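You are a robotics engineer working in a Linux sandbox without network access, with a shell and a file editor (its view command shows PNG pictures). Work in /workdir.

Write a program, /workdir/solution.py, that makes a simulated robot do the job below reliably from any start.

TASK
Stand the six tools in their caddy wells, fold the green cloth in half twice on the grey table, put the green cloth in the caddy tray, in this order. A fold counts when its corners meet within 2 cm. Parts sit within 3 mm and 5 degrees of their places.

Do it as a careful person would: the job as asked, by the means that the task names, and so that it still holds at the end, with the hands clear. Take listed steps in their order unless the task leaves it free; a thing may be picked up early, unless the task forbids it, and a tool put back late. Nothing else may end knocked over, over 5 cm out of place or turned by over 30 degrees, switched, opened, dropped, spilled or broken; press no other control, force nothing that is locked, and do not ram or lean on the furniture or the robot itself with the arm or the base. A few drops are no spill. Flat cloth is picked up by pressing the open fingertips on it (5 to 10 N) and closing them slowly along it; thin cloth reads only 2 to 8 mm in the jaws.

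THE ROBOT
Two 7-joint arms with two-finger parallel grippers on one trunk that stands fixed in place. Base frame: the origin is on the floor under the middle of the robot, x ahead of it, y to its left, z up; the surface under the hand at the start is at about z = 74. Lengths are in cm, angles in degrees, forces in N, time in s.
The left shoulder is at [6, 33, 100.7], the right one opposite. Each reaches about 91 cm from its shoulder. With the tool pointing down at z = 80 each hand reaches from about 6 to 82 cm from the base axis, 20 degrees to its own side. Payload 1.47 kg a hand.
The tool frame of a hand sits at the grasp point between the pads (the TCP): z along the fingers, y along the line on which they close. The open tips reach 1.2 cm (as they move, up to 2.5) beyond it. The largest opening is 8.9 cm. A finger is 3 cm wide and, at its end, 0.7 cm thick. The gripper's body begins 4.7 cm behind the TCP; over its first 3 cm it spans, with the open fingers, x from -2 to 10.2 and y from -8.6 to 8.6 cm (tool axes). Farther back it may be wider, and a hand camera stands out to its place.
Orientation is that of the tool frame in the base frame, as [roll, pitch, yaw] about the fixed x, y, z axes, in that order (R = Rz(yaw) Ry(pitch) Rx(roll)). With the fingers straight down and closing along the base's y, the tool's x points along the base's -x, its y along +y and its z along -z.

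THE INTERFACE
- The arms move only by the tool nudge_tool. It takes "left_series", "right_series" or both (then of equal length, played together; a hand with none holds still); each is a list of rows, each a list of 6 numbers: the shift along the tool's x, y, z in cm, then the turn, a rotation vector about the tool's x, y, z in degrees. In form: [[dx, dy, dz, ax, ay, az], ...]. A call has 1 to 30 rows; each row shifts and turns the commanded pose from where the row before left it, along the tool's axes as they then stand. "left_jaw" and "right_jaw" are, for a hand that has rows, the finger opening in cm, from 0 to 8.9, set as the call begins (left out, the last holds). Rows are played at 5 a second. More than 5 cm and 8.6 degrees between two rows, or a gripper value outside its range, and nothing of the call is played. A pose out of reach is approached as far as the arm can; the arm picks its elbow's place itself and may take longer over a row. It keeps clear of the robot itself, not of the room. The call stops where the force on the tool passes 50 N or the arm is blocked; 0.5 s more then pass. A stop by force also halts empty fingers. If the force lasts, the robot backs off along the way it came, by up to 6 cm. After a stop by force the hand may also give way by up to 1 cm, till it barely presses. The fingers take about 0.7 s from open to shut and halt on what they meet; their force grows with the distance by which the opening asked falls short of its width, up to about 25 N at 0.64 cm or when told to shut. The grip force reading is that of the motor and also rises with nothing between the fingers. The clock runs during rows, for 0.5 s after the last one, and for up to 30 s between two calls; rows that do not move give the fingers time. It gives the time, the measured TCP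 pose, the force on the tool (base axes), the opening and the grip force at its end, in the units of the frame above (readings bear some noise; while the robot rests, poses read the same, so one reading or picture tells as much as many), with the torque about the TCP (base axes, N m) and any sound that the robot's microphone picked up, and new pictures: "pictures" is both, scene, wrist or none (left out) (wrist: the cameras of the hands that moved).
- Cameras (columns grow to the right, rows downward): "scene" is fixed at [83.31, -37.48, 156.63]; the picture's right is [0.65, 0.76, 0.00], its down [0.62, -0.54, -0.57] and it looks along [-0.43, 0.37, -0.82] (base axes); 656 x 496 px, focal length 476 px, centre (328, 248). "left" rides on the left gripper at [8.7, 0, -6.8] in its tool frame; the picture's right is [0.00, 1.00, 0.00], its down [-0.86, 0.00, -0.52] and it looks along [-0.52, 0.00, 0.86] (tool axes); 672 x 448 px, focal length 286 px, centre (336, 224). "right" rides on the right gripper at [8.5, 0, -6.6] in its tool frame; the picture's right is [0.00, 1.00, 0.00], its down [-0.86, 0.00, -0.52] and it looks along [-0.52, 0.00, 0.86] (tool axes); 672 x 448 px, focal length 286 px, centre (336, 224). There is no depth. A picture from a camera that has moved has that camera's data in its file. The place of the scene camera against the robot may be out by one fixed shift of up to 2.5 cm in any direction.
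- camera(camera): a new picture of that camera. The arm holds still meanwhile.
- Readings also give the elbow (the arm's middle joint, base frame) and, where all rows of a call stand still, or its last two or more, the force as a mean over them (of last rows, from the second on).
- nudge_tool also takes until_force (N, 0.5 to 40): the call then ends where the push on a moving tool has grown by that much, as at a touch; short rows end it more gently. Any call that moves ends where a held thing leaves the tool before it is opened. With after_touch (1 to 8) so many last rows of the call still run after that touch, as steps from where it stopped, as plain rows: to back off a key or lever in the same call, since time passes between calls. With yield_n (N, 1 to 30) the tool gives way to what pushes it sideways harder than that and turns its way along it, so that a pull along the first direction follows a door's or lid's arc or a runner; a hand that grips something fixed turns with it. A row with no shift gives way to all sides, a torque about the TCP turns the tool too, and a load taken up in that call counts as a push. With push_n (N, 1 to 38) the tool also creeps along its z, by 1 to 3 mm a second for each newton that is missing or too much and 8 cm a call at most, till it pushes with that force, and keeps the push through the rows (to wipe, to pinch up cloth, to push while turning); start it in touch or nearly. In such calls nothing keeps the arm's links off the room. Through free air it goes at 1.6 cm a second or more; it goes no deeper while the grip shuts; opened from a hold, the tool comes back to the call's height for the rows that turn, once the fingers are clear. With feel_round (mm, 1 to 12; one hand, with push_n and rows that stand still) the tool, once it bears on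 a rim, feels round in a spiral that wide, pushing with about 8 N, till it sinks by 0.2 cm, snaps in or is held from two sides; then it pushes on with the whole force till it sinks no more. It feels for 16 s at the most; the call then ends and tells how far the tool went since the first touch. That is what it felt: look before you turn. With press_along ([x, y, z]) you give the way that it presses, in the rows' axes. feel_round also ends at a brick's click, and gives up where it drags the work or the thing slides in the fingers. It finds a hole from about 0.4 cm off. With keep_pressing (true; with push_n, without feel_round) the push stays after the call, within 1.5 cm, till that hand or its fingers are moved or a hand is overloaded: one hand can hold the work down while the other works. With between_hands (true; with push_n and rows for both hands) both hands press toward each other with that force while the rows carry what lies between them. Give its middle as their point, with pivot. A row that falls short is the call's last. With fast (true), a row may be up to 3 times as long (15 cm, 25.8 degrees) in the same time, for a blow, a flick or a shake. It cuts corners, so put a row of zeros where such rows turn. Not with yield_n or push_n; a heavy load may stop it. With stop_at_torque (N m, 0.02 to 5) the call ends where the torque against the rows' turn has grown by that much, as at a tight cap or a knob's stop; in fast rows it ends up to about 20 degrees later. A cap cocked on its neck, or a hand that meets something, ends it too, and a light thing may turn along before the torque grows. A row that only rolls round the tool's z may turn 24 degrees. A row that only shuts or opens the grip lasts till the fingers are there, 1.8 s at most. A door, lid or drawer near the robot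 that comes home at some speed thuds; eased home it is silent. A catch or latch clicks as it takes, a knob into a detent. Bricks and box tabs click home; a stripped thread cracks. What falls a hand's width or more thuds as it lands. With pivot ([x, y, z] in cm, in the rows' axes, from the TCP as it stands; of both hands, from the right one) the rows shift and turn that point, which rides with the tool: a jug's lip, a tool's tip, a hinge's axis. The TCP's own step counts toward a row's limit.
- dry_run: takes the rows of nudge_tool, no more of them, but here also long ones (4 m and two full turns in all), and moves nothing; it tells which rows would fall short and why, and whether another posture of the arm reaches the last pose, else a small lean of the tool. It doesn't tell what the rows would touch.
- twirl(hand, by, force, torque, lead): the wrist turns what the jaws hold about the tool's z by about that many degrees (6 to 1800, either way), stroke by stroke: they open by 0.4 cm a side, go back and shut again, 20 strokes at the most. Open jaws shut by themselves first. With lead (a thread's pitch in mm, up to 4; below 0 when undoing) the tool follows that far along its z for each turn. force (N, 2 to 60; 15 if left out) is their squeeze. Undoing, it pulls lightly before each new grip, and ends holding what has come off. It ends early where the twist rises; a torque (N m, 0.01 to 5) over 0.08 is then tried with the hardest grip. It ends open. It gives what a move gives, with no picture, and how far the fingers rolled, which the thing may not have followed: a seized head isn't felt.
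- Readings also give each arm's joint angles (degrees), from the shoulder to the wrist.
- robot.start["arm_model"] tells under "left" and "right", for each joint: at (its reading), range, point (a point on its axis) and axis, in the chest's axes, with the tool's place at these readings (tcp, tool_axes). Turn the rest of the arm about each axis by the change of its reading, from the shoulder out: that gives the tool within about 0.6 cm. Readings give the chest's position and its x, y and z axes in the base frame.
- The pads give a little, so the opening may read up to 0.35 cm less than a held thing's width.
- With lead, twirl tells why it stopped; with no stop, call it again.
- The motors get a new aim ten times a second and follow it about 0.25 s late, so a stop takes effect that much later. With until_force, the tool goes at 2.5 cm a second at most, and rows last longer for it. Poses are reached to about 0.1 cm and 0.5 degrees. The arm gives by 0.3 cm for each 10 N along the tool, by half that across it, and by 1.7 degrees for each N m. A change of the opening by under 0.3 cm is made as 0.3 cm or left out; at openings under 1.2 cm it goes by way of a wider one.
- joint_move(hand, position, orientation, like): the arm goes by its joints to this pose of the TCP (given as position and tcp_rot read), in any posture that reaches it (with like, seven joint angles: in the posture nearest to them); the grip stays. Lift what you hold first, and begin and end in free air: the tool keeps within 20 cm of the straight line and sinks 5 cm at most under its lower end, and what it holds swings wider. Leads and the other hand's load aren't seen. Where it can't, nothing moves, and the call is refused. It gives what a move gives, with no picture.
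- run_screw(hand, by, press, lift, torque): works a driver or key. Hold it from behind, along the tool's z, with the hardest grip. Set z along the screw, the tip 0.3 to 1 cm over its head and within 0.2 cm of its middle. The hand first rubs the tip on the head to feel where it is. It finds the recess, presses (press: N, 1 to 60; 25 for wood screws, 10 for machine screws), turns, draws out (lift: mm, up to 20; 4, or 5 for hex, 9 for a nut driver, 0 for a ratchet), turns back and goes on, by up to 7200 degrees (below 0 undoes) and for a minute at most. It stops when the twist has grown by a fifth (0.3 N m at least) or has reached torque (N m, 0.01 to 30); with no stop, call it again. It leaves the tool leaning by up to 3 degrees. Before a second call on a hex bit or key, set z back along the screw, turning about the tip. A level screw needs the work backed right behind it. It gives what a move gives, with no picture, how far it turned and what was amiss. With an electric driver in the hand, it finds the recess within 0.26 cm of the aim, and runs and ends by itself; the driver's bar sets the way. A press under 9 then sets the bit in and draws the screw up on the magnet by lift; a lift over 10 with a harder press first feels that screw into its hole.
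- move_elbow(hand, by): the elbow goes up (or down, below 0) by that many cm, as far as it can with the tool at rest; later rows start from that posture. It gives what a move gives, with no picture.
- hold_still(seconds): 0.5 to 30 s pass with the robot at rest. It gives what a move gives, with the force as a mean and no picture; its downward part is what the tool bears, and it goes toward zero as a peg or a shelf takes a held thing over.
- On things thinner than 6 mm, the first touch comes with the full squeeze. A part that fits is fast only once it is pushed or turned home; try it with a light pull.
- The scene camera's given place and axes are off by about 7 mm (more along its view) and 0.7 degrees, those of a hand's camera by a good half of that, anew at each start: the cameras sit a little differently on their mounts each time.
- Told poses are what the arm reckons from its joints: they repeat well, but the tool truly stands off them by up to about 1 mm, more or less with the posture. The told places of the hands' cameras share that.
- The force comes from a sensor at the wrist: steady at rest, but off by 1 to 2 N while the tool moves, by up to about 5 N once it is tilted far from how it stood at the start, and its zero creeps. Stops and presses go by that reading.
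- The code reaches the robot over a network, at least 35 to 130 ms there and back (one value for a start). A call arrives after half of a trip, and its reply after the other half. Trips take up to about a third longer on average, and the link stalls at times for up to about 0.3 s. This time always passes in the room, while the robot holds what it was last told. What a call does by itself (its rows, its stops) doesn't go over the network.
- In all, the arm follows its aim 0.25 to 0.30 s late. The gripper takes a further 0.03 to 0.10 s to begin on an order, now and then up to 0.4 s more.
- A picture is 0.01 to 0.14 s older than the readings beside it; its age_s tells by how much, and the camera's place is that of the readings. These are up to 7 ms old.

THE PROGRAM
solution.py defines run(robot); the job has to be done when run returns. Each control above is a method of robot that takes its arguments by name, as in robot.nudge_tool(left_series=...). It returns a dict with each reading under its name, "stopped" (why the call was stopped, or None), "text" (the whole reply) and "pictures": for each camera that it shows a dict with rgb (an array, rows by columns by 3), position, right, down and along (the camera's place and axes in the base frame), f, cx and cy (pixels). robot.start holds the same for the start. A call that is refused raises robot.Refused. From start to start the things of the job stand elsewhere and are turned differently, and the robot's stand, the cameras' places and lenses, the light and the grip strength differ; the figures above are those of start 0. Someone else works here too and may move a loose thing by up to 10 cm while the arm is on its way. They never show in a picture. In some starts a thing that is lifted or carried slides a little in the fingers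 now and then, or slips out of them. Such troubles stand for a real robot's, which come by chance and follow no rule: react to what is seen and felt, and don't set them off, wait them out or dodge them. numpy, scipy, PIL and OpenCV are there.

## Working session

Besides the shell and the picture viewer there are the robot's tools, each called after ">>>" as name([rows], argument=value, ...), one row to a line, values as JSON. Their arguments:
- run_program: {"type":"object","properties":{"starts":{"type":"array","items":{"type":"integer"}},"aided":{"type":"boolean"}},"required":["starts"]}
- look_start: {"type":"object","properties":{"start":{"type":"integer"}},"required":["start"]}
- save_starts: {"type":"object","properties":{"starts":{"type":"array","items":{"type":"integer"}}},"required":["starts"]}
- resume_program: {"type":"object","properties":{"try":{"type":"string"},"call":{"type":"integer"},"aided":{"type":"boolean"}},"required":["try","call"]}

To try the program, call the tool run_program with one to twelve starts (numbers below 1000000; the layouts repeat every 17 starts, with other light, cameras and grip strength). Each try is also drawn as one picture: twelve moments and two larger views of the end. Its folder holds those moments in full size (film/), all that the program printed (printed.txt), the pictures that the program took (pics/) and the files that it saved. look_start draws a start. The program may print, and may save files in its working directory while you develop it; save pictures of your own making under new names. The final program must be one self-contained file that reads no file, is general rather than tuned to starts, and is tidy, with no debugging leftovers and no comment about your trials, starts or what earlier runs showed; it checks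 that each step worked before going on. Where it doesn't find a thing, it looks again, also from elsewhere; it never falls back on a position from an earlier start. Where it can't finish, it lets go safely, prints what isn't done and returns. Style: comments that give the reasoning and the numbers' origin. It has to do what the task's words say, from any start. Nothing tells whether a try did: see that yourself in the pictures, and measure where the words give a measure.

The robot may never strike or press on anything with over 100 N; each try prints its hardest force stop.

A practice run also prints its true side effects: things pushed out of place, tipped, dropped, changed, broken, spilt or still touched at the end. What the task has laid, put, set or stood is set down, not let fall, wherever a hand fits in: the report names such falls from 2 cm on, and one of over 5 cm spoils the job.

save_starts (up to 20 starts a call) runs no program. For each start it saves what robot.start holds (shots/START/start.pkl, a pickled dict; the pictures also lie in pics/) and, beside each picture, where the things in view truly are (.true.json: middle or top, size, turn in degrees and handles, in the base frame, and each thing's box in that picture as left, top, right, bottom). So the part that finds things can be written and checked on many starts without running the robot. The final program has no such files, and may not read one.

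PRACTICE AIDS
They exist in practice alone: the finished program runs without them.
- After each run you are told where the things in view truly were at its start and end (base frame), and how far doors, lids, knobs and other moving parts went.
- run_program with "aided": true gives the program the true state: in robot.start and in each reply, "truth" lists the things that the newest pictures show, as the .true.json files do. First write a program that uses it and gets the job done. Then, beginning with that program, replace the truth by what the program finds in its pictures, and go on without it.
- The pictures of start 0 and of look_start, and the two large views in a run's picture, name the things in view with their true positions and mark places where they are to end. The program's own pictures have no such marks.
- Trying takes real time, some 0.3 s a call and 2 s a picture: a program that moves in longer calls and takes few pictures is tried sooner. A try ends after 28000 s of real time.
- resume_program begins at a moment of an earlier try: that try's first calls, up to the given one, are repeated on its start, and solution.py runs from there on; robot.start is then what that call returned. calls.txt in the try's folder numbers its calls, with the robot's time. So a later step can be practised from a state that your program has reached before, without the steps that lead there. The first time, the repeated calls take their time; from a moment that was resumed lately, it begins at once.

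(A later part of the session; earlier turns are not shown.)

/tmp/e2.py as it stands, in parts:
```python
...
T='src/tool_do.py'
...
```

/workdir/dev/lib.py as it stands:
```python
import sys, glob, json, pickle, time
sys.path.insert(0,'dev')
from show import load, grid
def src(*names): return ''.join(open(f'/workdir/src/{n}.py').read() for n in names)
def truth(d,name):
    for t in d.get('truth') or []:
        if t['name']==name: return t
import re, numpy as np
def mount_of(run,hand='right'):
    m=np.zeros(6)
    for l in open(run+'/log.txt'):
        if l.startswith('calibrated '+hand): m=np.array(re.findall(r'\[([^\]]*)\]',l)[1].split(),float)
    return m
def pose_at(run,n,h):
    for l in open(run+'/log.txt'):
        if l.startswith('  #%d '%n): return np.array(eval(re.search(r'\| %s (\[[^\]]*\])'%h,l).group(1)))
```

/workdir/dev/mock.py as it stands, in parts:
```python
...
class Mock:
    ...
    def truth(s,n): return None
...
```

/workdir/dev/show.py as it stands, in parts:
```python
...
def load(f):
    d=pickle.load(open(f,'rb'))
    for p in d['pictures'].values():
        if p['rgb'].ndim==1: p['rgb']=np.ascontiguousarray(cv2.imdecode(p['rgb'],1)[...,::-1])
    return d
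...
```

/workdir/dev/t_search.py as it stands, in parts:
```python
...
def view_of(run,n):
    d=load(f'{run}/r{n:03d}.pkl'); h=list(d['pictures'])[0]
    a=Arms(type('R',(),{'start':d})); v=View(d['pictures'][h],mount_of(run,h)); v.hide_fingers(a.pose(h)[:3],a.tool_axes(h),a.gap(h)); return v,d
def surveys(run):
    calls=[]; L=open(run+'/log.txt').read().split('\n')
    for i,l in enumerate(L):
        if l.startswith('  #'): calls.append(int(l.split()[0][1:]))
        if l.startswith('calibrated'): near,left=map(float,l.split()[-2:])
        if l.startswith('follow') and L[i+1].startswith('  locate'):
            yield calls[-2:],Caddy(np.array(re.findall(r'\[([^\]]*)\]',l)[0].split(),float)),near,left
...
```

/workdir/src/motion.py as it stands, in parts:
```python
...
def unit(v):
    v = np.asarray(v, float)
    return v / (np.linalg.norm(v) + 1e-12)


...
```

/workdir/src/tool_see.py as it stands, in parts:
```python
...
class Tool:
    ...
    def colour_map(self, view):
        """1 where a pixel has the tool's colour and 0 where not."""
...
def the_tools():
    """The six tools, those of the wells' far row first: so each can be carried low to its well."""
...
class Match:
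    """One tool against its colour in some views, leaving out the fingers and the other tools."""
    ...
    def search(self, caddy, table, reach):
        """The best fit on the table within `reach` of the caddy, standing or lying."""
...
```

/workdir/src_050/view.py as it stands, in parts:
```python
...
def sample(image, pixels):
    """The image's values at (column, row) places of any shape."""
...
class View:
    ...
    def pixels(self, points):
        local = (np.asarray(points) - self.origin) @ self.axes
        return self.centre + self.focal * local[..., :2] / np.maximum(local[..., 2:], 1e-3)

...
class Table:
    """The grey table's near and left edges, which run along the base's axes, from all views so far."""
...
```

```bash
cd /workdir && cat src/cloth_see.py; cat dev/logger.py; cat dev/s4.sh
```

```text
# ---------------------------------------------------------------------------
# Seeing the cloth
# ---------------------------------------------------------------------------

CLOTH = 31.5   # the side of the square cloth, measured lying flat
SPACING = 0.1  # cm between the points of an outline


def greenness(view):
    """About 0.33 on the cloth, 0.17 where it shines, and near 0 on grey and on teal."""
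    r, g, b = cv2.split(cv2.GaussianBlur(view.rgb, (0, 0), 0.8))
    return (g - np.maximum(r, b)) / (g + 0.12)


def fit_line(points):
    middle = points.mean(axis=0)
    direction = np.linalg.svd(points - middle, full_matrices=False)[2][0]
    return middle, direction * np.sign(direction @ (points[-1] - points[0]))


def crossing(a, u, b, v):
    return a + u * ((b - a) @ across(v)) / (u @ across(v))


class Corner:
    """A jutting point of the cloth's outline, with the two edges that run from it."""

    def __init__(self, outline, index):
        steps = np.arange(int(36 / SPACING))
        count = len(outline.points)
        lines, self.lengths, wobble = [], [], 0.0
        for way in (1, -1):
            arm = outline.points[(index + way * steps) % count]
            seen = outline.seen[(index + way * steps) % count]
            middle, direction = fit_line(arm[4:26])
            wobble = max(wobble, np.std((arm[4:26] - middle) @ across(direction)))
            lines.append((middle, direction))
            self.lengths.append(self._straight_length(arm, seen))
        self.edges = [direction for _, direction in lines]
        self.angle = np.degrees(np.arccos(np.clip(self.edges[0] @ self.edges[1], -1, 1)))
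        self.inward = unit(self.edges[0] + self.edges[1])
        self.index, self.point = index, outline.points[index]
        meeting = crossing(*lines[0], *lines[1]) if 25 < self.angle < 150 else self.point
        blunt = dist(meeting, self.point)
        if blunt < 0.5:
            self.point = meeting
        # A corner of the cloth itself that lies flat is square, sharp and straight-edged;
        # what a fold makes of the outline seldom is all three. Under 1 is a sure one.
        self.doubt = np.linalg.norm([(self.angle - 90) / 9, blunt / 0.55, wobble / 0.06])

    @staticmethod
    def _straight_length(arm, seen):
        """How far the outline runs on without a bend."""
        end = 10
        while end + 5 < len(arm) and seen[end:end + 5].all():
            chord = arm[end + 5] - arm[3]
            if np.abs((arm[3:end + 5] - arm[3]) @ across(unit(chord))).max() > 0.12 + 0.028 * np.linalg.norm(chord):
                break
            end += 5
        return dist(arm[end], arm[0])


class Box:
    """A rectangle round an outline's points, leaving out the few that jut most. Its length lies along `way`."""

    def __init__(self, points, way):
        self.way, self.axes = way, np.array([way, across(way)])
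        low, high = np.percentile(points @ self.axes.T, (7, 93), axis=0)
        self.middle, self.size = (low + high) / 2 @ self.axes, high - low
        self.length, self.width = self.size
        self.points = (points - self.middle) @ self.axes.T
        self.off = np.abs((np.abs(self.points) - self.size / 2).max(axis=1))
        self.misfit = self.off.max()

    def to_base(self, local):
        return self.middle + np.asarray(local, float) @ self.axes

    def edge(self, axis, end, round_about, within, at=None):
        """Where the outline truly crosses that axis at one end (1 or -1), by a line through a stretch of it."""
        out, along = self.points[:, axis], self.points[:, 1 - axis]
        stretch = (end * out > 0) & (np.abs(along - round_about) < within)
        return np.polyval(np.polyfit(along[stretch], out[stretch], 1), round_about if at is None else at)

    def corner(self, *ends):
        """Where the two sides at a corner would meet, and how blunt it is: by its distance from there or its width."""
        at = np.array(ends) * self.size / 2
        meeting = np.array([self.edge(k, ends[k], at[1 - k] - 6 * ends[1 - k], 3, at[1 - k]) for k in (0, 1)])
        # Within 0.6 cm of its tip a sharp corner looks about 1.7 cm wide, a dog-eared one 3 cm or more.
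        out = self.points @ unit(ends)
        width = np.ptp(self.points[out > out.max() - 0.6] @ across(unit(ends)))
        return meeting, max(np.linalg.norm(self.points - meeting, axis=1).min(), width - 1.7)

    def corners(self):
        """The four corners in turn, how blunt each is, and the side from each to the next; the first is the back."""
        corners, blunt = map(np.array, zip(*(self.corner(*ends) for ends in ((-1, -1), (-1, 1), (1, 1), (1, -1)))))
        return corners, blunt, np.linalg.norm(corners - np.roll(corners, -1, axis=0), axis=1)


class Outline:
    """The edge of the largest green patch in a view, as it lies on the level z."""

    def __init__(self, view, z):
        self.view, self.z = view, z
        self.green = greenness(view)
        fine = cv2.resize(self.green, None, fx=3, fy=3, interpolation=cv2.INTER_LINEAR) > 0.14
        contours = cv2.findContours(fine.astype(np.uint8), cv2.RETR_EXTERNAL, cv2.CHAIN_APPROX_NONE)[0]
        self.area, self.corners, self.whole = 0.0, [], False
        if not contours or max(map(cv2.contourArea, contours)) < 9 * 300:
            return
        points = view.on_plane((max(contours, key=cv2.contourArea)[:, 0] - 1) / 3, z)
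        points = ndimage.gaussian_filter1d(points, 2.0, axis=0, mode="wrap")
        run = np.r_[0, np.cumsum(np.linalg.norm(np.diff(points, axis=0), axis=1))]
        self.points = np.column_stack([np.interp(np.arange(0, run[-1], SPACING), run, c) for c in points.T])
        x, y = self.points.T
        self.area = (x @ np.roll(y, -1) - y @ np.roll(x, -1)) / 2
        if self.area < 0:
            self.points, self.area = self.points[::-1], -self.area
        self.middle = (self.points.min(axis=0) + self.points.max(axis=0)) / 2
        moments = cv2.moments(self.points.astype(np.float32))
        self.centre = np.array([moments["m10"], moments["m01"]]) / moments["m00"]

        # The edge isn't the cloth's own at the picture's border or beside the black fingers.
        pixels = view.pixels(on_level(self.points, z))
        black = (cv2.blur(view.rgb.max(axis=2), (3, 3)) < 0.3) & (self.green < 0.1)
        black = cv2.morphologyEx(black.astype(np.uint8), cv2.MORPH_OPEN, np.ones((5, 5)))
        self.seen = view.inside(pixels) & (sample(cv2.dilate(black, np.ones((9, 9))), pixels) == 0)
        self.whole = self.seen.mean() > 0.99

        ahead = np.roll(self.points, -18, axis=0) - self.points
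        behind = self.points - np.roll(self.points, 18, axis=0)
        bend = wrap(heading(ahead.T) - heading(behind.T))
        clear = ndimage.minimum_filter1d(self.seen, 31, mode="wrap")
        peaks = (bend == ndimage.maximum_filter1d(bend, 31, mode="wrap")) & (bend > 35) & clear
        self.corners = [Corner(self, i) for i in np.flatnonzero(peaks)]

    def covers(self, points):
        """For each point on the table, whether the cloth lies there."""
        return sample(self.green, self.view.pixels(on_level(points, self.z))) > 0.14

    def agreement(self, other, point):
        """The share of the spots round the point, as far as the other outline's view shows them, on which both agree."""
        spots = point + np.array(list(itertools.product(np.arange(-4, 4.1, 0.5), repeat=2)))
        pixels = other.view.pixels(on_level(spots, self.z))
        spots = spots[other.view.inside(pixels) & (sample(other.view.clear, pixels) > 0.5)]
        return np.mean(self.covers(spots) == other.covers(spots))

    def between(self, a, b):
        """The edge from one corner to another, the shorter way round, and the way into the cloth from it."""
        steps = int(wrap(b.index - a.index, len(self.points)))
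        edge = self.points[(a.index + np.sign(steps) * np.arange(abs(steps))) % len(self.points)]
        return edge, np.sign(steps) * across(unit(b.point - a.point))

    def box(self, way):
        """The rectangle that fits the edge best, with its first axis about along `way`."""
        boxes = [Box(self.points, towards(heading(way) + turn)) for turn in np.arange(-44, 45, 4)]
        rough = min(boxes, key=lambda box: box.off.mean()).way
        boxes = [Box(self.points, towards(heading(rough) + turn)) for turn in np.arange(-3, 3.1, 0.5)]
        return min(boxes, key=lambda box: box.off.mean())

import time as _time, pickle as _pickle
np.set_printoptions(precision=2, suppress=True, linewidth=200)
_logf = open('log.txt', 'w', buffering=1)
def log(*a): print(*a, file=_logf)
class Logged:
    """development only: logs every call, keeps the pictures"""
    def __init__(s, robot):
        s._r = robot; s.start = robot.start; s.Refused = robot.Refused; s.n = 0; s.tr = robot.start.get('truth', []); s.last = robot.start
        s.t0 = _time.time()
    def truth(s, name):
        for t in s.tr:
            if t['name'] == name: return t
    def __getattr__(s, name):
        def f(**a):
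            t = _time.time()
            r = getattr(s._r, name)(**a)
            s.n += 1
            if 'truth' in r: s.tr = r['truth']
            if 'left_position' in r: s.last = r
            hs = [h for h in ('left', 'right') if h + '_series' in a or a.get('hand') == h]
            o = ' '.join('%s=%s' % (k, v) for k, v in a.items() if not k.endswith('series') and k != 'pictures')
            st = (r.get('stopped') or '')
            st = 'TOUCH' if 'as much as was asked' in st else st[:90]
            log('  #%d %s w%.0f t%s %s %s' % (s.n, name[:5], _time.time() - s.t0, r.get('time_s'), o, st),
                  *['| %s %s %s F%s g%s %s j7 %s' % (h[0], np.round(Arms.pose(type('A', (Arms,), {'reading': r, '__init__': lambda s: None})(), h), 2).tolist(), len(a.get(h + '_series', [])), r.get(h + '_force'), r.get(h + '_finger_gap'), r.get(h + '_grip_force'), r[h + '_joint angles'][6]) for h in hs if h + '_position' in r])
            known = ('left_', 'right_', 'chest', 'time_s', 'left joints', 'right joints', 'stopped in', 'stops so far')
            for l in r['text'].split('\n'):
                if not l.startswith(known) and l != 'taken': log('      >', l[:260])
            if r.get('pictures'):
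                d = {k: v for k, v in s.last.items() if k not in ('pictures', 'text')}
                d['truth'] = s.tr
                d['pictures'] = {c: {**p, 'rgb': cv2.imencode('.png', np.ascontiguousarray(p['rgb'][..., ::-1]))[1]} for c, p in r['pictures'].items()}
                _pickle.dump(d, open('r%03d.pkl' % s.n, 'wb'))
                c = s.truth('green cloth')
                if c: log('      cloth', c.get('own_corners'), c.get('lies_open'), c.get('top_z'))
            return r
        return f
def DEV_truth(s, tool):
    t = s.arms.robot.truth(tool.name)
    return ('T', t['centre'], t['tilt']) if t else ()
def DEV_corners(s):
    t = s.arms.robot.truth('green cloth')
    return np.array(t['own_corners']) if t else None
def DEV_square(s, middle, way):
    c = DEV_corners(s)
    if c is None: return ()
    l = (c[:, :2] - middle) @ np.array([way, across(way)]).T
    return 'in', np.round(np.c_[15.3 - np.abs(l), c[:, 2] - 74.1], 1).tolist()
def DEV_pinch(s, poses):
    c = DEV_corners(s)
    if c is None: return
    for h, p in poses.items():
        d = np.linalg.norm(c[:, :2] - p[:2], axis=1); k = d.argmin()
        log('  PINCH', h[0], 'ABCD'[k], '%.1f' % d[k], 'closing off diag %.0f' % abs(wrap(p[3] + 90 - heading(p[:2] - c[k, :2]), 180)), 'lean %.0f' % np.linalg.norm(p[4:]))
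def DEV_meet(s):
    c = DEV_corners(s)
    if c is None: return ''
    d = np.linalg.norm(c[:, None] - c, axis=2)
    return 'MEET ' + str(np.round(np.sort(d[np.triu_indices(4, 1)]), 1).tolist())
def DEV_state(s, outline, box):
    c = DEV_corners(s); extra = []
    if s.folds:
        extra = [np.array([box.length, box.width, box.misfit]), DEV_meet(s), s.place.caddy.to_own(box.middle)]
        if c is not None:
            l = np.c_[(c[:, :2] - box.middle) @ box.axes.T, c[:, 2] - TABLE]
            log('  corners', np.round(l[np.argsort(-l[:, 2])], 1).tolist())
    if c is not None and not s.folds and outline.area > 850:
        # how far each true corner is from where a square through the others would put it
        try:
            ideal = [box.corner(*e) for e in ((-1, -1), (-1, 1), (1, 1), (1, -1))]
            pts = np.array([box.to_base(m) for m, _ in ideal])
            log('  ears', *['%s%.1f/%.1f%s' % ('ABCD'[k], np.linalg.norm(pts - c[k, :2], axis=1).min(), ideal[np.linalg.norm(pts - c[k, :2], axis=1).argmin()][1], '^%.1f' % (c[k, 2] - 74.1) if c[k, 2] > 74.25 else '') for k in range(4)])
        except Exception: pass
    log('== %s' % ('spread', 'fold1', 'fold2')[s.folds], round(outline.area), *extra, s.arms.robot.n)
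def DEV_shot(s, label):
    s.arms.stay(['right'], 1, pictures='wrist'); c = DEV_corners(s)
    if c is not None: log('**', label, s.arms.gap('right'), DEV_meet(s), np.round(c - s.arms.pose('right')[:3], 1).tolist(), s.arms.reading['right_joint angles'], s.arms.robot.n)
def DEV_aim(s, ends):
    C = DEV_corners(s)
    if C is None: return
    line = ends[1] - ends[0]; a, b = (C[:, :2] - np.mean(ends, axis=0)) @ line, (C[:, :2] - np.mean(ends, axis=0)) @ across(line)
    pairs = [(int(np.argmax(k * a + b)), int(np.argmax(k * a - b))) for k in (-1, 1)]
    log('** aim1', *['%.1f' % ((e - C[list(p), :2].mean(0)) @ across(unit(line))) for e, p in zip(ends, pairs)])
def DEV_layers(s, box):
    c = DEV_corners(s)
    if c is None: return ''
    l = np.c_[(c[:, :2] - box.middle) @ box.axes.T, c[:, 2] - TABLE]; l = l[np.argsort(-l[:, 2])]
    if s.folds == 2: return ' '.join(str(np.round(p - l[3], 1)) for p in l[:3]) + ' max ' + DEV_meet(s).split()[-1][:-1]
    return ' '.join(str(np.round(p[0] - p[-1], 1)) for p in (l[l[:, 1] > 0], l[l[:, 1] < 0]) if len(p))
for d in runs/$1_start*; do echo "--- ${d#runs/}: $(grep '== spread' $d/log.txt | awk '{printf "%s ",$3}') $(grep '  ears' $d/log.txt | tail -1 | cut -c7-)"; sed -n '/^TOOLS DONE/,$p' $d/log.txt | grep -E '^\*\*|SETBACK|CRASH|at edge|^END|^DONE' | sed -E 's/^\*\* //; s/ +/ /g; s/\[ /[/g; s/ \]/]/g; s/\[\[.*\]\] \[.*\]//; s/MEET \[.* ([0-9.]+)\]/max \1/; s/([0-9]\.[0-9][0-9])[0-9]+/\1/g; s/^ at edge (\S+) (\S+) \[.*/over \1 \2/; s/^edge (\S+).*/edge \1/' | grep -v '^over -[0-9][0-9]' | awk '{printf "%s%s", $0, (/^(aim|over|gripped|lifted|elbow|edge|laid)/?" | ":"\n")}'; done | grep -v '^$'
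```

```bash
cd /workdir && grep -n -B14 -m2 "doesn't get there" runs/051_start11/log.txt | cut -c1-260; echo; grep -h "jaw=" runs/0[34]*_start*/log.txt | grep -v "jaw=8.9" | head -0; grep -h -E "^\*\* raise" runs/051_start*/log.txt | cut -c1-200 | head -50
```

```text
46-  #16 nudge w83 t60.3 until_force=4  | l [50.74, 12.92, 78.47, 157.5, 0.05, -0.13] 8 F[0.0, 0.1, 0.2] g5.59 0.1 j7 -1.6
47-      cloth [[51.2, -17.4, 74.2], [42.1, -21.3, 74.1], [31.2, -32.2, 74.1], [48.6, -29.1, 74.1]] 0.2 79.8
48-  pick 78.5 0.9748827714230024 [50.87 12.82 74.4 ] [ 0.07 -0.08  0.  ] T [50.9, 12.9, 79.8] 0
49-  #17 nudge w85 t61.4 left_jaw=2.5  | l [50.74, 12.92, 78.48, 157.5, 0.05, -0.13] 1 F[-0.1, 0.4, 0.5] g3.34 21.6 j7 -1.6
50-      cloth [[51.2, -17.4, 74.2], [42.1, -21.3, 74.1], [31.2, -32.2, 74.1], [48.6, -29.1, 74.1]] 0.2 79.8
51-  #18 nudge w89 t63.4   | l [50.72, 12.92, 81.48, 157.45, -36.82, 15.64] 7 F[0.1, -0.1, -0.9] g3.34 21.0 j7 -1.5
52-  #19 nudge w91 t65.0 left_jaw=6.1  | l [50.71, 12.93, 81.46, 157.45, -36.82, 15.64] 3 F[0.2, 0.1, -0.2] g6.04 0.1 j7 -1.5
53-  #20 nudge w92 t66.0 left_jaw=8.04  | l [50.71, 12.93, 81.46, 157.45, -36.82, 15.64] 1 F[0.1, -0.1, -0.2] g8.06 0.1 j7 -1.5
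54-  #21 nudge w94 t67.4   | l [53.8, 11.66, 85.57, 157.55, -36.75, 15.54] 7 F[0.2, 0.4, -0.4] g8.06 0.2 j7 0.2
55-      > left hand out of reach, approached as far as the arm can: row 4 (row 4: the arm is stretched; short by 1.6 cm and 0.0 degrees)
56-** tipped air blower
57-  #22 nudge w98 t68.9 left_jaw=8.9  | l [52.91, 12.23, 89.16, 160.97, -34.0, 14.0] 13 F[0.2, -0.1, -0.1] g8.85 0.0 j7 4.9
58-      > left hand out of reach, approached as far as the arm can: row 3 (row 3: joint 4 at its end (1 is at the shoulder); short by 1.8 cm and 5.0 degrees)
59-      cloth [[51.2, -17.4, 74.2], [42.1, -21.3, 74.1], [31.2, -32.2, 74.1], [48.6, -29.1, 74.1]] 0.2 79.8
60:SETBACK the left arm doesn't get there
61-  #23 nudge w99 t69.7 left_jaw=8.9  | l [52.89, 12.23, 89.11, 160.97, -34.1, 14.03] 1 F[0.3, -0.1, -0.3] g8.85 0.0 j7 4.9
62-  #24 nudge w101 t70.9   | l [52.9, 12.24, 91.77, 160.97, -34.0, 14.0] 3 F[0.3, -0.1, -0.8] g8.85 0.0 j7 5.0
63-  #25 nudge w102 t71.7 left_jaw=8.9  | l [52.58, 12.33, 91.94, 162.14, -32.95, 13.9] 11 F[0.6, -0.1, -0.5] g8.85 0.1 j7 6.1
64-      > left hand out of reach, approached as far as the arm can: row 1 (row 1: joint 4 at its end (1 is at the shoulder); short by 0.4 cm and 1.0 degrees)
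65-      cloth [[51.2, -17.4, 74.2], [42.1, -21.3, 74.1], [31.2, -32.2, 74.1], [48.6, -29.1, 74.1]] 0.2 79.8
66:SETBACK the left arm doesn't get there

** raise lens fluid bottle 83.89085720542671 1.8763065938059755 left [ 45.66  18.08  75.04 255.5   -4.73 -18.29] [ 43.57   8.48  76.74 120.    32.5  -56.29] T [45.9, 18.6, 75.2] 90
** raise lens fluid bottle 87.88808089255055 1.9352359646537205 left [ 45.67  17.98  75.13 256.73  -5.26 -22.28] [ 43.56   8.53  76.7  120.    32.5  -56.29] T [45.9, 18.6, 75.2] 90
** raise lens fluid bottle 91.68030385293578 1.7773763342065754 left [ 45.67  17.9   75.22 256.09  -6.41 -25.9 ] [ 43.5    8.66  76.66 120.    32.5  -56.29] T [45.9, 18.6, 75.2] 90
** raise lens fluid bottle 89.98763598832579 1.9434068558303368 left [ 45.63  17.94  75.18 257.23  -5.52 -24.37] [ 43.49   8.61  76.68 120.    32.5  -56.29] T [45.9, 18.6, 75.2] 90
** raise lens fluid bottle 86.17662780090811 2.0274029081653504 left [ 45.68  18.03  75.09 257.26  -4.67 -20.66] [ 43.56   8.52  76.72 120.    32.5  -56.29] T [45.9, 18.6, 75.2] 90
** raise lens fluid bottle 90.61605802652652 1.942595844866107 left [ 45.66  17.92  75.2  257.35  -5.61 -24.99] [ 43.54   8.58  76.67 120.    32.5  -56.29] T [45.9, 18.6, 75.2] 90
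** raise lens fluid bottle 90.87038004320061 1.8966744003537692 left [ 45.64  17.9   75.2  256.98  -5.83 -25.21] [ 43.49   8.63  76.67 120.    32.5  -56.29] T [45.9, 18.6, 75.2] 90
** raise lens fluid bottle 91.98490999404754 1.7932626214215182 left [ 45.66  17.88  75.23 256.29  -6.4  -26.22] [ 43.48   8.64  76.65 120.    32.5  -56.29] T [45.9, 18.6, 75.2] 90
** raise red lens brush 56.748998330819234 -2.2410097208639823 right [  46.23  -11.79   75.34 -253.27   -6.26   20.83] [  50.81   -5.87   76.98 -150.     30.31   17.5 ] T [46.6, -13.6, 76.5] 75
** raise red lens brush 71.92680240539184 1.4753551423739133 left [ 52.34  -4.55  74.99 222.22 -12.54 -11.37] [ 50.8   -6.37  77.36 150.    47.63 -27.5 ] T [53.8, -3.7, 75.4] 90
** raise red lens brush 57.28463355880789 7.850199357678001 right [  51.87   -5.61   75.33 -208.15   -2.01    1.08] [  51.03   -5.79   77.23 -150.     47.63   27.5 ] T [53.1, -6.4, 76.7] 72
** raise red lens brush 71.13227085550346 -0.9020351613517414 left [ 52.43  -4.81  74.97 218.83 -12.57 -10.12] [ 50.97  -6.41  77.32 150.    47.63 -27.5 ] T [54.0, -4.1, 75.4] 90
** raise swab tube 89.30471953074026 -2.9267280503064526 left [ 50.58   5.88  75.39 247.32  -9.37 -22.43] [ 49.77   6.47  78.58 150.    56.29 -32.5 ] T [50.5, 5.6, 75.7] 90
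** raise swab tube 89.47219380177945 -2.9291153968515156 left [ 50.55   5.9   75.41 247.41  -9.4  -22.6 ] [ 49.76   6.46  78.58 150.    56.29 -32.5 ] T [50.5, 5.6, 75.7] 90
** raise swab tube 90.28316424135133 -2.954873225881393 left [ 50.58   5.82  75.34 246.85  -9.94 -23.25] [ 49.79   6.43  78.58 150.    56.29 -32.5 ] T [50.5, 5.6, 75.7] 90
** raise swab tube 89.16690071733633 -2.9145543022967297 left [ 50.44   5.84  75.32 247.86  -9.11 -22.38] [ 49.55   6.45  78.58 150.    56.29 -32.5 ] T [50.4, 5.6, 75.7] 90
** raise swab tube 89.1600092584125 -2.912633005140697 left [ 50.47   5.9   75.41 248.05  -9.03 -22.41] [ 49.56   6.48  78.58 150.    56.29 -32.5 ] T [50.4, 5.6, 75.7] 90
** raise swab tube 88.67867887757785 -2.898895438149598 left [ 50.47   5.88  75.36 248.27  -8.77 -22.  ] [ 49.57   6.48  78.58 150.    56.29 -32.5 ] T [50.4, 5.6, 75.7] 90
** raise swab tube 89.57175941730917 -2.925947440522207 left [ 50.44   5.84  75.33 247.68  -9.33 -22.73] [ 49.54   6.47  78.58 150.    56.29 -32.5 ] T [50.4, 5.6, 75.7] 90
** raise swab tube 88.80534585033062 -2.9031356348685535 left [ 50.43   5.85  75.45 248.11  -8.88 -22.09] [ 49.53   6.44  78.58 150.    56.29 -32.5 ] T [50.4, 5.6, 75.7] 90
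** raise red lens brush 57.3131519697453 0.12534556796635732 left [ 48.41   2.78  75.04 147.49   6.48  -4.13] [ 48.19   2.87  77.38 120.    32.5  -56.29] T [49.5, 2.0, 76.5] 74
** raise red lens brush 56.89049985553426 -2.140717371808891 right [  49.1     3.03   75.58 -249.53   -7.66   20.51] [  36.24   10.82   76.98 -120.     17.5    30.31] T [50.0, 1.4, 76.6] 74
** raise red lens brush 55.51456228291293 -2.2377164011512862 right [  49.25    2.95   75.11 -240.74  -10.03   17.9 ] [  36.15   10.67   76.98 -120.     17.5    30.31] T [50.0, 1.4, 76.6] 74
** raise red lens brush 55.24145317058502 -2.2281781066918276 right [  49.2     2.95   75.14 -241.12   -9.78   17.72] [  36.29   10.68   76.98 -120.     17.5    30.31] T [50.0, 1.4, 76.6] 74
** raise red lens brush 56.101848056446805 -2.2470681415774787 right [  49.3     2.92   75.09 -240.92  -10.26   18.44] [  36.14   10.61   77.01 -120.     17.5    30.31] T [50.0, 1.4, 76.6] 74
** raise lens fluid bottle 87.04770642246574 -0.06511000814545032 left [ 42.9    2.86  75.73 141.03  40.46 -32.74] [ 48.79  10.02  76.32 300.    17.5  -30.31] T [41.9, 3.6, 75.2] 90
** raise lens fluid bottle 86.6992282366056 -0.23571489413817392 left [ 42.38   2.38  75.73 140.72  40.02 -32.73] [ 42.72   3.32  76.34 270.    -0.   -35.  ] T [41.5, 3.1, 75.2] 90
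** raise lens fluid bottle 87.31008867611642 -0.08616831395896218 left [ 42.17   2.22  75.74 142.25  41.36 -32.02] [ 53.51   9.71  76.32 300.    17.5  -30.31] T [41.2, 2.9, 75.2] 90
** raise swab tube 90.30317672952503 7.629999298967562 left [ 50.14  -2.73  75.19 258.38  -5.1  -24.78] [ 54.38   3.09  78.58 150.    56.29 -32.5 ] T [50.2, -2.7, 75.7] 90
** raise lens fluid bottle 87.1196500865261 -0.07353010021834905 left [ 42.     2.16  75.73 141.15  40.59 -32.7 ] [ 53.09   9.6   76.32 300.    17.5  -30.31] T [41.1, 2.9, 75.2] 90
** raise lens fluid bottle 85.73075519244131 -0.015250954013851903 left [ 42.06   2.2   75.71 140.58  39.19 -32.22] [ 53.26   9.32  76.34 300.    17.5  -30.31] T [41.1, 2.9, 75.2] 90
** raise lens fluid bottle 87.01140400744967 -0.08976917970484966 left [ 42.     2.17  75.73 141.64  40.78 -32.28] [ 53.19   9.56  76.33 300.    17.5  -30.31] T [41.1, 2.9, 75.2] 90
** raise screen spray 93.46253986435185 5.2118437582234804 right [  36.84    1.68   75.59 -119.67   14.09   24.73] [37.81 -5.11 78.38  0.   65.    0.  ] T [36.1, 0.4, 75.9] 90
** raise screen spray 80.54408953811522 -2.759667803087682 left [ 52.96  20.21  76.   263.24  -3.01 -25.37] [ 50.86  10.86  78.23 150.    47.63 -27.5 ] T [53.0, 21.3, 76.7] 80
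** raise red lens brush 57.65810386882329 2.8022455209675705 right [  58.8    10.38   75.3  -179.09   -2.66   -0.04] [  59.18    9.74   77.23 -150.     47.63   27.5 ] T [60.2, 10.2, 76.5] 74
** raise red lens brush 54.88019253955848 7.157322817311881 left [ 59.53  10.03  75.44 209.02  -8.64  -4.79] [ 53.92   5.82  77.09 150.    38.97 -22.5 ] T [60.9, 10.6, 76.8] 70
** raise red lens brush 57.405492131300676 1.8623712955178475 right [  55.71    6.83   75.26 -201.53  -11.54    4.55] [  59.28    9.7    77.09 -150.     38.97   22.5 ] T [57.2, 6.2, 76.5] 74
** raise lens fluid bottle 86.79728111988737 -0.42550600630648727 left [ 41.13  11.31  75.11 288.38   6.87 -20.69] [ 55.3    6.93  76.72 120.    32.5  -56.29] T [41.0, 11.9, 75.2] 90
** raise lens fluid bottle 91.97531804338543 -0.4300420470279209 left [ 41.23  11.21  75.23 288.99   8.78 -25.51] [ 55.27   7.22  76.65 120.    32.5  -56.29] T [41.0, 11.9, 75.2] 90
** raise lens fluid bottle 91.09321198824674 -0.426165275522671 left [ 41.22  11.21  75.21 288.85   8.43 -24.69] [ 55.26   7.16  76.66 120.    32.5  -56.29] T [41.0, 11.9, 75.2] 90
** raise lens fluid bottle 90.44700202916901 -0.4212889068044654 left [ 41.23  11.24  75.19 288.95   8.27 -24.07] [ 55.3    7.12  76.67 120.    32.5  -56.29] T [41.0, 11.9, 75.2] 90
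** raise lens fluid bottle 90.50506862067833 -0.4304375693823581 left [ 41.23  11.26  75.2  288.45   8.07 -24.19] [ 55.31   7.08  76.67 120.    32.5  -56.29] T [41.0, 11.9, 75.2] 90
** raise lens fluid bottle 92.59773091671784 -0.42592116266327995 left [ 41.26  11.16  75.24 289.4    9.17 -26.03] [ 55.28   7.09  76.64 120.    32.5  -56.29] T [41.0, 11.9, 75.2] 90
** raise lens fluid bottle 91.28985235078453 -0.43043625894372584 left [ 41.23  11.2   75.21 288.7    8.43 -24.9 ] [ 55.27   7.22  76.66 120.    32.5  -56.29] T [41.0, 11.9, 75.2] 90
** raise lens fluid bottle 92.90069544260255 -0.43319551749273 left [ 41.25  11.17  75.25 289.2    9.18 -26.35] [ 55.25   7.19  76.63 120.    32.5  -56.29] T [41.0, 11.9, 75.2] 90
** raise lens fluid bottle 91.8981312947841 -0.4230704728255139 left [ 41.19  11.13  75.23 289.23   8.86 -25.4 ] [ 55.17   7.3   76.65 120.    32.5  -56.29] T [40.9, 11.9, 75.2] 90
** raise lens fluid bottle 94.38334188086617 5.161567644418483 right [  51.27   13.51   75.29 -145.89   24.33   16.48] [  43.67    1.76   76.61 -270.      0.     65.  ] T [53.7, 15.3, 75.2] 90
** raise lens fluid bottle 88.91870473024986 7.447042640522318 right [ 43.27   7.71  75.76 -82.38  -7.15  53.44] [  49.66   13.34   76.3  -270.      0.     35.  ] T [43.3, 6.5, 75.2] 90
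** raise swab tube 90.07260201720085 7.366928816969385 left [ 41.85   6.83  75.19 236.15 -13.97 -20.82] [ 52.91   6.42  78.58 150.    56.29 -32.5 ] T [41.9, 6.7, 75.7] 90
```

```bash
cd /workdir && cat dev/t_search.py; cat dev/t_raise.py; cat dev/ed.py; for r in runs/049_start*; do grep -h -B1 "in hand" $r/log.txt | grep -h "jaw=" | sed -E 's/.*_jaw=([0-9.]+).* g([0-9.]+) .*/\1 \2/'; done | awk '{printf "%.1f %.2f\n",$1,$2-$1-1.5}' | sort | uniq -c | awk '{printf "%s:%s ", $2,$3}'; for r in runs/04[5-9]_start* runs/051*; do grep -h -B2 "in hand" $r/log.txt | grep -h "jaw=" | sed -E 's/.*_jaw=([0-9.]+).* g([0-9.]+) .*/\1 \2/'; done | awk '{k=sprintf("%.1f",$1); d=$2-$1-1.5; if(!(k in mx)||d>mx[k])mx[k]=d; if(!(k in mn)||d<mn[k])mn[k]=d} END{for(k in mx) print k, mn[k], mx[k]}'
```

```text
"""run the search on recorded surveys"""
from lib import *
exec(src('motion','view','caddy','tool_see','cloth_see','work','tool_do'))
import os
np.set_printoptions(precision=2, suppress=True, linewidth=200); log=print if os.environ.get('V') else (lambda *a:None)
def view_of(run,n):
    d=load(f'{run}/r{n:03d}.pkl'); h=list(d['pictures'])[0]
    a=Arms(type('R',(),{'start':d})); v=View(d['pictures'][h],mount_of(run,h)); v.hide_fingers(a.pose(h)[:3],a.tool_axes(h),a.gap(h)); return v,d
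def surveys(run):
    calls=[]; L=open(run+'/log.txt').read().split('\n')
    for i,l in enumerate(L):
        if l.startswith('  #'): calls.append(int(l.split()[0][1:]))
        if l.startswith('calibrated'): near,left=map(float,l.split()[-2:])
        if l.startswith('follow') and L[i+1].startswith('  locate'):
            yield calls[-2:],Caddy(np.array(re.findall(r'\[([^\]]*)\]',l)[0].split(),float)),near,left
if __name__=='__main__':
  for run in sorted(glob.glob('runs/'+sys.argv[1])):
    for k,(ns,caddy,near,left) in enumerate(surveys(run)):
        if len(sys.argv)>2 and str(k) not in sys.argv[2].split(','): continue
        vd=[view_of(run,n) for n in ns]; views=[v for v,_ in vd]; table=Table(); table.near,table.left=near,left
        tools=the_tools(); out=[]; t0=time.time()
        for tool in tools:
            T=truth(vd[1][1],tool.name) or truth(vd[0][1],tool.name)
            l,foot,axis=Match(tool,views,[o for o in tools if o.foot is not None]).search(caddy,table,12)
            if l>0.7*tool.usual: tool.foot,tool.axis=foot,axis; tool.sunk=caddy.sunk(foot) if tool.stands_low() else 0
            if T and foot is not None:
                e=foot+axis*tool.length/2-T['centre']; tilt=np.degrees(np.arccos(axis[2]))
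                if np.linalg.norm(e)>0.6 or T['tilt']>3 or tilt>0 or l<tool.usual-.1: out.append('%s l%.2f e%s tilt %.0f/%s'%(tool.name[-6:],l-tool.usual,e,tilt,T['tilt']))
            else: out.append(tool.name+' none')
        print(run[5:],k,ns,'%.1fs'%(time.time()-t0),'; '.join(out))
from lib import *
exec(src('motion','view','caddy','tool_see','cloth_see','work','tool_do'))
np.set_printoptions(precision=1, suppress=True, linewidth=200); log=lambda *a: print(*[round(x,1) if isinstance(x,float) else x for x in a]); DEV_truth=lambda *a:()
rng=np.random.default_rng(0)
for k,pl in sorted(pickle.load(open('dev/places.pkl','rb')).items()):
    place=Workplace(type('R',(),{'start':{}})); place.caddy=Caddy(pl)
    for t in place.tools: t.foot=on_level(place.caddy.well(t.well),FLOOR)
    t=place.tools[k%6]; t.axis=on_level(towards(rng.uniform(0,360)),0.); t.foot=on_level(place.caddy.to_base(TRAY_MIDDLE+rng.uniform(-4,4,2)),FLOOR+t.radius)-t.axis*t.length/2
    t0=time.time(); ToolWork(place).plan_raising(t,2*t.radius+1.4); print('   %.1fs'%(time.time()-t0))
def sub(f,a,b):
    f='/workdir/'+f; s=open(f).read(); assert s.count(a)==1,(f,a,s.count(a)); open(f,'w').write(s.replace(a,b))
def between(f,a,b,new):
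    f='/workdir/'+f; s=open(f).read(); i=s.index(a); j=s.index(b,i+1) if b else len(s); open(f,'w').write(s[:i]+new+s[j:])
0.5 -0.05 0.02
1.1 -0.08 -0.03
3.5 -0.13 -0.07
1.5 -0.04 0.01
0.1 -0.05 0.01
2.5 -0.74 -0.6
```

```bash
cd /workdir && cp -r src src_051 && grep -l "raise red lens brush 5" runs/051_start*/log.txt && for s in $(grep -l "raise red lens brush 5" runs/051_start*/log.txt | cut -d/ -f2); do python3 dev/t_search.py $s 2,3 ; done 2>&1 | cut -c1-220
```

```text
runs/051_start1/log.txt
runs/051_start2/log.txt
runs/051_start6/log.txt
051_start1 2 [36, 37] 1.5s  brush l-0.00 e[-0.12  0.24 -0.46] tilt 94/75
051_start1 3 [47, 48] 1.8s  brush l-0.00 e[-0.1   0.19 -0.41] tilt 95/75
051_start2 2 [34, 35] 1.5s  brush l-0.01 e[-0.28  0.26 -0.24] tilt 95/74
051_start2 3 [45, 46] 2.0s ty pot l-0.17 e[ 0.05 -0.08  0.  ] tilt 0/0;  brush l-0.01 e[-0.25  0.22 -0.34] tilt 96/74
051_start6 2 [33, 34] 1.6s  spray l-0.05 e[ 0.01 -0.12  0.08] tilt 85/80
051_start6 3 [44, 45] 1.9s  spray l-0.05 e[ 0.08 -0.15  0.36] tilt 82/80
```

```bash
cd /workdir && cat dev/crop.py | head -30; V=1 python3 dev/t_search.py 051_start1 2 | cut -c1-250; grep -E "search red|ends|raise" runs/051_start1/log.txt | cut -c1-250 | head -12; python3 - <<'E'
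import pickle,cv2,numpy as np
ims=[]
for n in (36,37):
    d=pickle.load(open(f'/workdir/runs/051_start1/r{n:03d}.pkl','rb')); h=list(d['pictures'])[0]
    print([t for t in d['truth'] if 'brush' in t['name']])
    ims.append(cv2.imdecode(d['pictures'][h]['rgb'],1))
cv2.imwrite('/workdir/viz/a.png',np.hstack(ims))
E
```

```text
"""crop.py cols scale run:calls[:cams] ... : crop round the green"""
from lib import *
import os, cv2
ims=[]; S=int(os.environ.get('S',400))
for a in sys.argv[2:]:
    parts=a.split(':')+['','']
    for run in sorted(glob.glob('runs/'+parts[0])):
        if parts[1].startswith('@'): sel=[int(l.split()[-1]) for l in open(run+'/log.txt') if l.startswith('** '+parts[1][1:])]
        else: sel=[n for t in parts[1].split(',') for n in range(int(t.partition('-')[0]),int(t.partition('-')[2] or t)+1)]
        for n in sel:
            if not glob.glob(f'{run}/r{n:03d}.pkl'): continue
            d=load(f'{run}/r{n:03d}.pkl')
            for cam,p in d['pictures'].items():
                if cam[0] not in (parts[2] or 'r'): continue
                f=cv2.GaussianBlur(p['rgb'].astype(np.float32)/255,(0,0),1); m=((f[...,1]-np.maximum(f[...,0],f[...,2]))/(f[...,1]+.12)>0.2).astype(np.uint8)
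                m=cv2.morphologyEx(m,cv2.MORPH_OPEN,np.ones((5,5)))
                if not m.any(): continue
                x,y,w,h=cv2.boundingRect(m); r=max(w,h)*0.56; s=S/2/r
                M=np.array([[s,0,S/2-s*(x+w/2)],[0,s,S/2-s*(y+h/2)]])
                im=cv2.warpAffine(np.ascontiguousarray(p['rgb'][...,::-1]),M,(S,S),flags=cv2.INTER_CUBIC); im=np.clip(im*1.25,0,255).astype(np.uint8)
                t=truth(d,'green cloth')
                if t:
                    for j,C in enumerate(np.array(t['own_corners'])):
                        v=C-p['position']; q=np.array([p['cx'],p['cy']])+p['f']*np.array([v@p['right'],v@p['down']])/(v@p['along']); q=M@np.r_[q,1]
                        cv2.circle(im,tuple(q.astype(int)),2,(0,0,255),-1); cv2.putText(im,'ABCD'[j],tuple((q+(4,-4)).astype(int)),0,0.4,(0,0,200),1)
                cv2.putText(im,run[5:8]+' s'+run[14:]+' #%d'%n+cam[0],(3,13),0,0.45,(0,0,0),1); ims.append(im)
grid(ims,int(sys.argv[1]),1,'viz/a.png'); print(len(ims))
  ends 1.011755353534625 (np.float64(0.8466574910525541), array([ 46.76, -14.64,  76.35]), array([-0.19,  0.98, -0.11])) 1.119684112767267 (np.float64(0.8843279160061357), array([45.75, -8.98, 76.38]), array([ 0.16, -0.98, -0.07]))
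051_start1 2 [36, 37] 1.4s  brush l-0.00 e[-0.12  0.24 -0.46] tilt 94/75
  search red lens brush 0.8495244545226465 [ 46.2  -10.58  74.4 ] [0. 0. 1.]
  ends 1.163927880395891 (np.float64(0.8655480121269243), array([45.52, -9.43, 74.34]), array([ 0.24, -0.8 ,  0.55])) 1.0395507116392495 (np.float64(0.8846174676493052), array([ 46.91, -13.74,  77.81]), array([-0.24,  0.71, -0.66]))
  search red lens brush 0.8655480121269243 [45.52 -9.43 74.34] [ 0.24 -0.8   0.55]
  ends 1.0128225498450143 (np.float64(0.847084488774572), array([ 46.78, -14.69,  76.25]), array([-0.2 ,  0.97, -0.1 ])) 1.0836557804917741 (np.float64(0.884237459239905), array([45.73, -8.96, 76.5 ]), array([ 0.17, -0.98, -0.1 ]))
  search red lens brush 0.847084488774572 [45.73 -8.96 76.5 ] [ 0.17 -0.98 -0.1 ]
  ends 1.011167538545388 (np.float64(0.8452333036878288), array([ 46.77, -14.74,  76.35]), array([-0.19,  0.98, -0.11])) 1.097769821953672 (np.float64(0.8793682111023842), array([45.75, -9.08, 76.43]), array([ 0.17, -0.98, -0.09]))
  search red lens brush 0.8452333036878288 [45.75 -9.08 76.43] [ 0.17 -0.98 -0.09]
  ends 0.9988383646447581 (np.float64(0.8413244332511347), array([ 46.79, -14.9 ,  76.23]), array([-0.21,  0.97, -0.14])) 1.1387863697633043 (np.float64(0.8789184035882249), array([45.75, -9.15, 76.26]), array([ 0.17, -0.98, -0.06]))
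  search red lens brush 0.8413244332511347 [45.75 -9.15 76.26] [ 0.17 -0.98 -0.06]
  ends 1.1702132464622137 (np.float64(0.8632824660514472), array([45.51, -9.39, 74.42]), array([ 0.24, -0.8 ,  0.54])) 1.0240294017329665 (np.float64(0.8820372648969147), array([ 46.93, -13.7 ,  77.9 ]), array([-0.25,  0.72, -0.65]))
  search red lens brush 0.8632824660514472 [45.51 -9.39 74.42] [ 0.24 -0.8   0.54]
  ends 1.1773882377970035 (np.float64(0.8667514789926821), array([45.52, -9.42, 74.4 ]), array([ 0.24, -0.8 ,  0.55])) 1.0217656950187934 (np.float64(0.8852610300016653), array([ 46.88, -13.75,  77.76]), array([-0.24,  0.73, -0.64]))
[{'name': 'red lens brush', 'centre': [46.6, -13.6, 76.5], 'size': [2.0, 2.0, 8.9], 'yaw': 37.0, 'tilt': 75, 'foot_top_z': [74.0, 79.0]}]
[{'name': 'red lens brush', 'centre': [46.6, -13.6, 76.5], 'size': [2.0, 2.0, 8.9], 'yaw': 37.0, 'tilt': 75, 'foot_top_z': [74.0, 79.0]}]
```

View /workdir/viz/a.png

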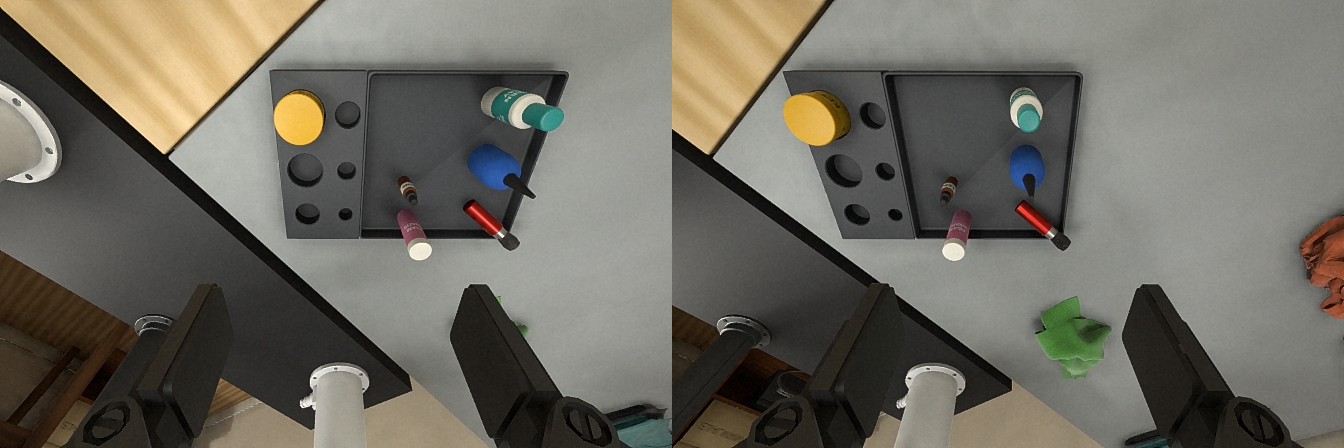

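```bash
cd /workdir/dev && cat > t_len.py <<'E'
from t_search import *
run='runs/051_start1'
for n in (36,37):
    v,d=view_of(run,n); T=truth(d,'red lens brush'); tool=the_tools()[4]
    a=np.r_[np.sin(np.radians(75))*unit([0.2,-0.97]),np.cos(np.radians(75))]
    hs=np.arange(-1,10,0.25); P=np.array(T['centre'])+np.outer(hs-4.45,a)
    print(' '.join('%.2f:%.1f'%(h,c) for h,c in zip(hs,sample(tool.colour_map(v),v.pixels(P)))))
    print(' '.join('%.2f:%.1f'%(h,c) for h,c in zip(hs,sample(v.rgb[...,1].copy(),v.pixels(P)))))
E
cd /workdir && python3 dev/t_len.py
```

```text
-1.00:0.0 -0.75:0.0 -0.50:0.1 -0.25:0.7 0.00:1.0 0.25:0.9 0.50:0.9 0.75:1.0 1.00:1.0 1.25:1.0 1.50:1.0 1.75:1.0 2.00:1.0 2.25:1.0 2.50:1.0 2.75:1.0 3.00:1.0 3.25:1.0 3.50:1.0 3.75:1.0 4.00:1.0 4.25:1.0 4.50:1.0 4.75:1.0 5.00:1.0 5.25:1.0 5.50:0.9 5.75:0.5 6.00:0.0 6.25:0.0 6.50:0.0 6.75:0.0 7.00:0.0 7.25:0.0 7.50:0.0 7.75:0.0 8.00:0.0 8.25:0.0 8.50:0.0 8.75:0.0 9.00:0.0 9.25:0.0 9.50:0.0 9.75:0.0
-1.00:0.4 -0.75:0.3 -0.50:0.3 -0.25:0.0 0.00:0.0 0.25:0.0 0.50:0.5 0.75:0.5 1.00:0.6 1.25:0.6 1.50:0.6 1.75:0.6 2.00:0.6 2.25:0.7 2.50:0.7 2.75:0.7 3.00:0.7 3.25:0.8 3.50:0.8 3.75:0.8 4.00:0.7 4.25:0.8 4.50:0.8 4.75:0.7 5.00:0.7 5.25:0.7 5.50:0.7 5.75:1.1 6.00:1.5 6.25:1.5 6.50:1.5 6.75:1.0 7.00:0.3 7.25:0.3 7.50:0.3 7.75:0.3 8.00:0.3 8.25:0.3 8.50:0.4 8.75:0.4 9.00:0.4 9.25:0.9 9.50:1.0 9.75:1.0
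-1.00:0.0 -0.75:0.0 -0.50:0.0 -0.25:0.1 0.00:0.6 0.25:1.0 0.50:0.9 0.75:0.9 1.00:0.9 1.25:0.9 1.50:0.9 1.75:1.0 2.00:1.0 2.25:1.0 2.50:0.9 2.75:0.9 3.00:1.0 3.25:1.0 3.50:0.9 3.75:0.9 4.00:1.0 4.25:1.0 4.50:1.0 4.75:1.0 5.00:1.0 5.25:0.9 5.50:0.4 5.75:0.0 6.00:0.0 6.25:0.0 6.50:0.0 6.75:0.0 7.00:0.0 7.25:0.0 7.50:0.0 7.75:0.0 8.00:0.0 8.25:0.0 8.50:0.0 8.75:0.0 9.00:0.0 9.25:0.0 9.50:0.0 9.75:0.0
-1.00:0.5 -0.75:0.4 -0.50:0.4 -0.25:0.4 0.00:0.1 0.25:0.2 0.50:0.2 0.75:0.2 1.00:0.2 1.25:0.2 1.50:0.2 1.75:0.2 2.00:0.2 2.25:0.2 2.50:0.2 2.75:0.2 3.00:0.3 3.25:0.3 3.50:0.2 3.75:0.3 4.00:0.3 4.25:0.3 4.50:0.3 4.75:0.3 5.00:0.3 5.25:0.4 5.50:1.2 5.75:1.3 6.00:1.4 6.25:1.5 6.50:0.6 6.75:0.2 7.00:0.3 7.25:0.2 7.50:0.2 7.75:0.2 8.00:0.2 8.25:0.3 8.50:0.3 8.75:0.2 9.00:0.9 9.25:0.9 9.50:0.9 9.75:0.9
```

```bash
cd /workdir && cat > dev/t_brush.py <<'E'
from t_search import *
profs={'old':None,'new':[(0,0.92,1),(5.5,1.0,0),(5.6,0.82,0),(6.2,0.82,0),(8.2,1.0,0),(8.9,0.7,0)],'mid':[(0,0.92,1),(5.5,1.0,1),(5.7,0.82,0),(6.2,0.82,0),(8.2,1.0,0),(8.9,0.7,0)]}
res={k:[] for k in profs}
for run in sorted(glob.glob('runs/051_start*')):
    for k,(ns,caddy,near,left) in enumerate(surveys(run)):
        if k>2: break
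        vd=[view_of(run,n) for n in ns]; views=[v for v,_ in vd]; table=Table(); table.near,table.left=near,left
        T=truth(vd[1][1],'red lens brush')
        if not T or (T['tilt']<3 and k): continue
        for name,prof in profs.items():
            tool=the_tools()[4]
            if prof: tool.heights,tool.radii,tool.coloured=np.array(prof,float).T
            l,foot,axis=Match(tool,views).search(caddy,table,12)
            e=foot+axis*tool.length/2-T['centre']
            if T['tilt']<3: res[name].append((l,*e[:2]))
            else: print(run,k,name,'%.2f'%l,e,round(np.degrees(np.arccos(axis[2]))),T['tilt'])
for k,v in res.items(): v=np.array(v); print(k,v[:,0].mean(),v[:,0].min(),np.sqrt((v[:,1:]**2).mean(0)))
E
python3 dev/t_brush.py
```

```text
runs/051_start1 1 old 0.87 [-0.04  0.64  0.23] 56 75
runs/051_start1 1 new 0.89 [0.02 0.23 0.03] 73 75
runs/051_start1 1 mid 0.88 [0.02 0.37 0.15] 64 75
runs/051_start1 2 old 0.85 [-0.12  0.24 -0.46] 94 75
runs/051_start1 2 new 0.86 [-0.06  0.14 -0.15] 86 75
runs/051_start1 2 mid 0.86 [-0.04  0.12 -0.19] 85 75
runs/051_start2 1 old 0.86 [-0.5   0.43  0.21] 57 74
runs/051_start2 1 new 0.89 [-0.19  0.16  0.11] 69 74
runs/051_start2 1 mid 0.88 [-0.32  0.26  0.12] 65 74
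runs/051_start2 2 old 0.84 [-0.26  0.26 -0.28] 95 74
runs/051_start2 2 new 0.86 [-0.06  0.11 -0.16] 88 74
runs/051_start2 2 mid 0.85 [-0.11  0.16 -0.11] 88 74
old 0.8369035268587011 0.7783250218970305 [0.06 0.11]
new 0.784163413419177 0.5743182545231806 [0.21 0.21]
mid 0.8356115966776474 0.7420354315595341 [0.08 0.13]
```

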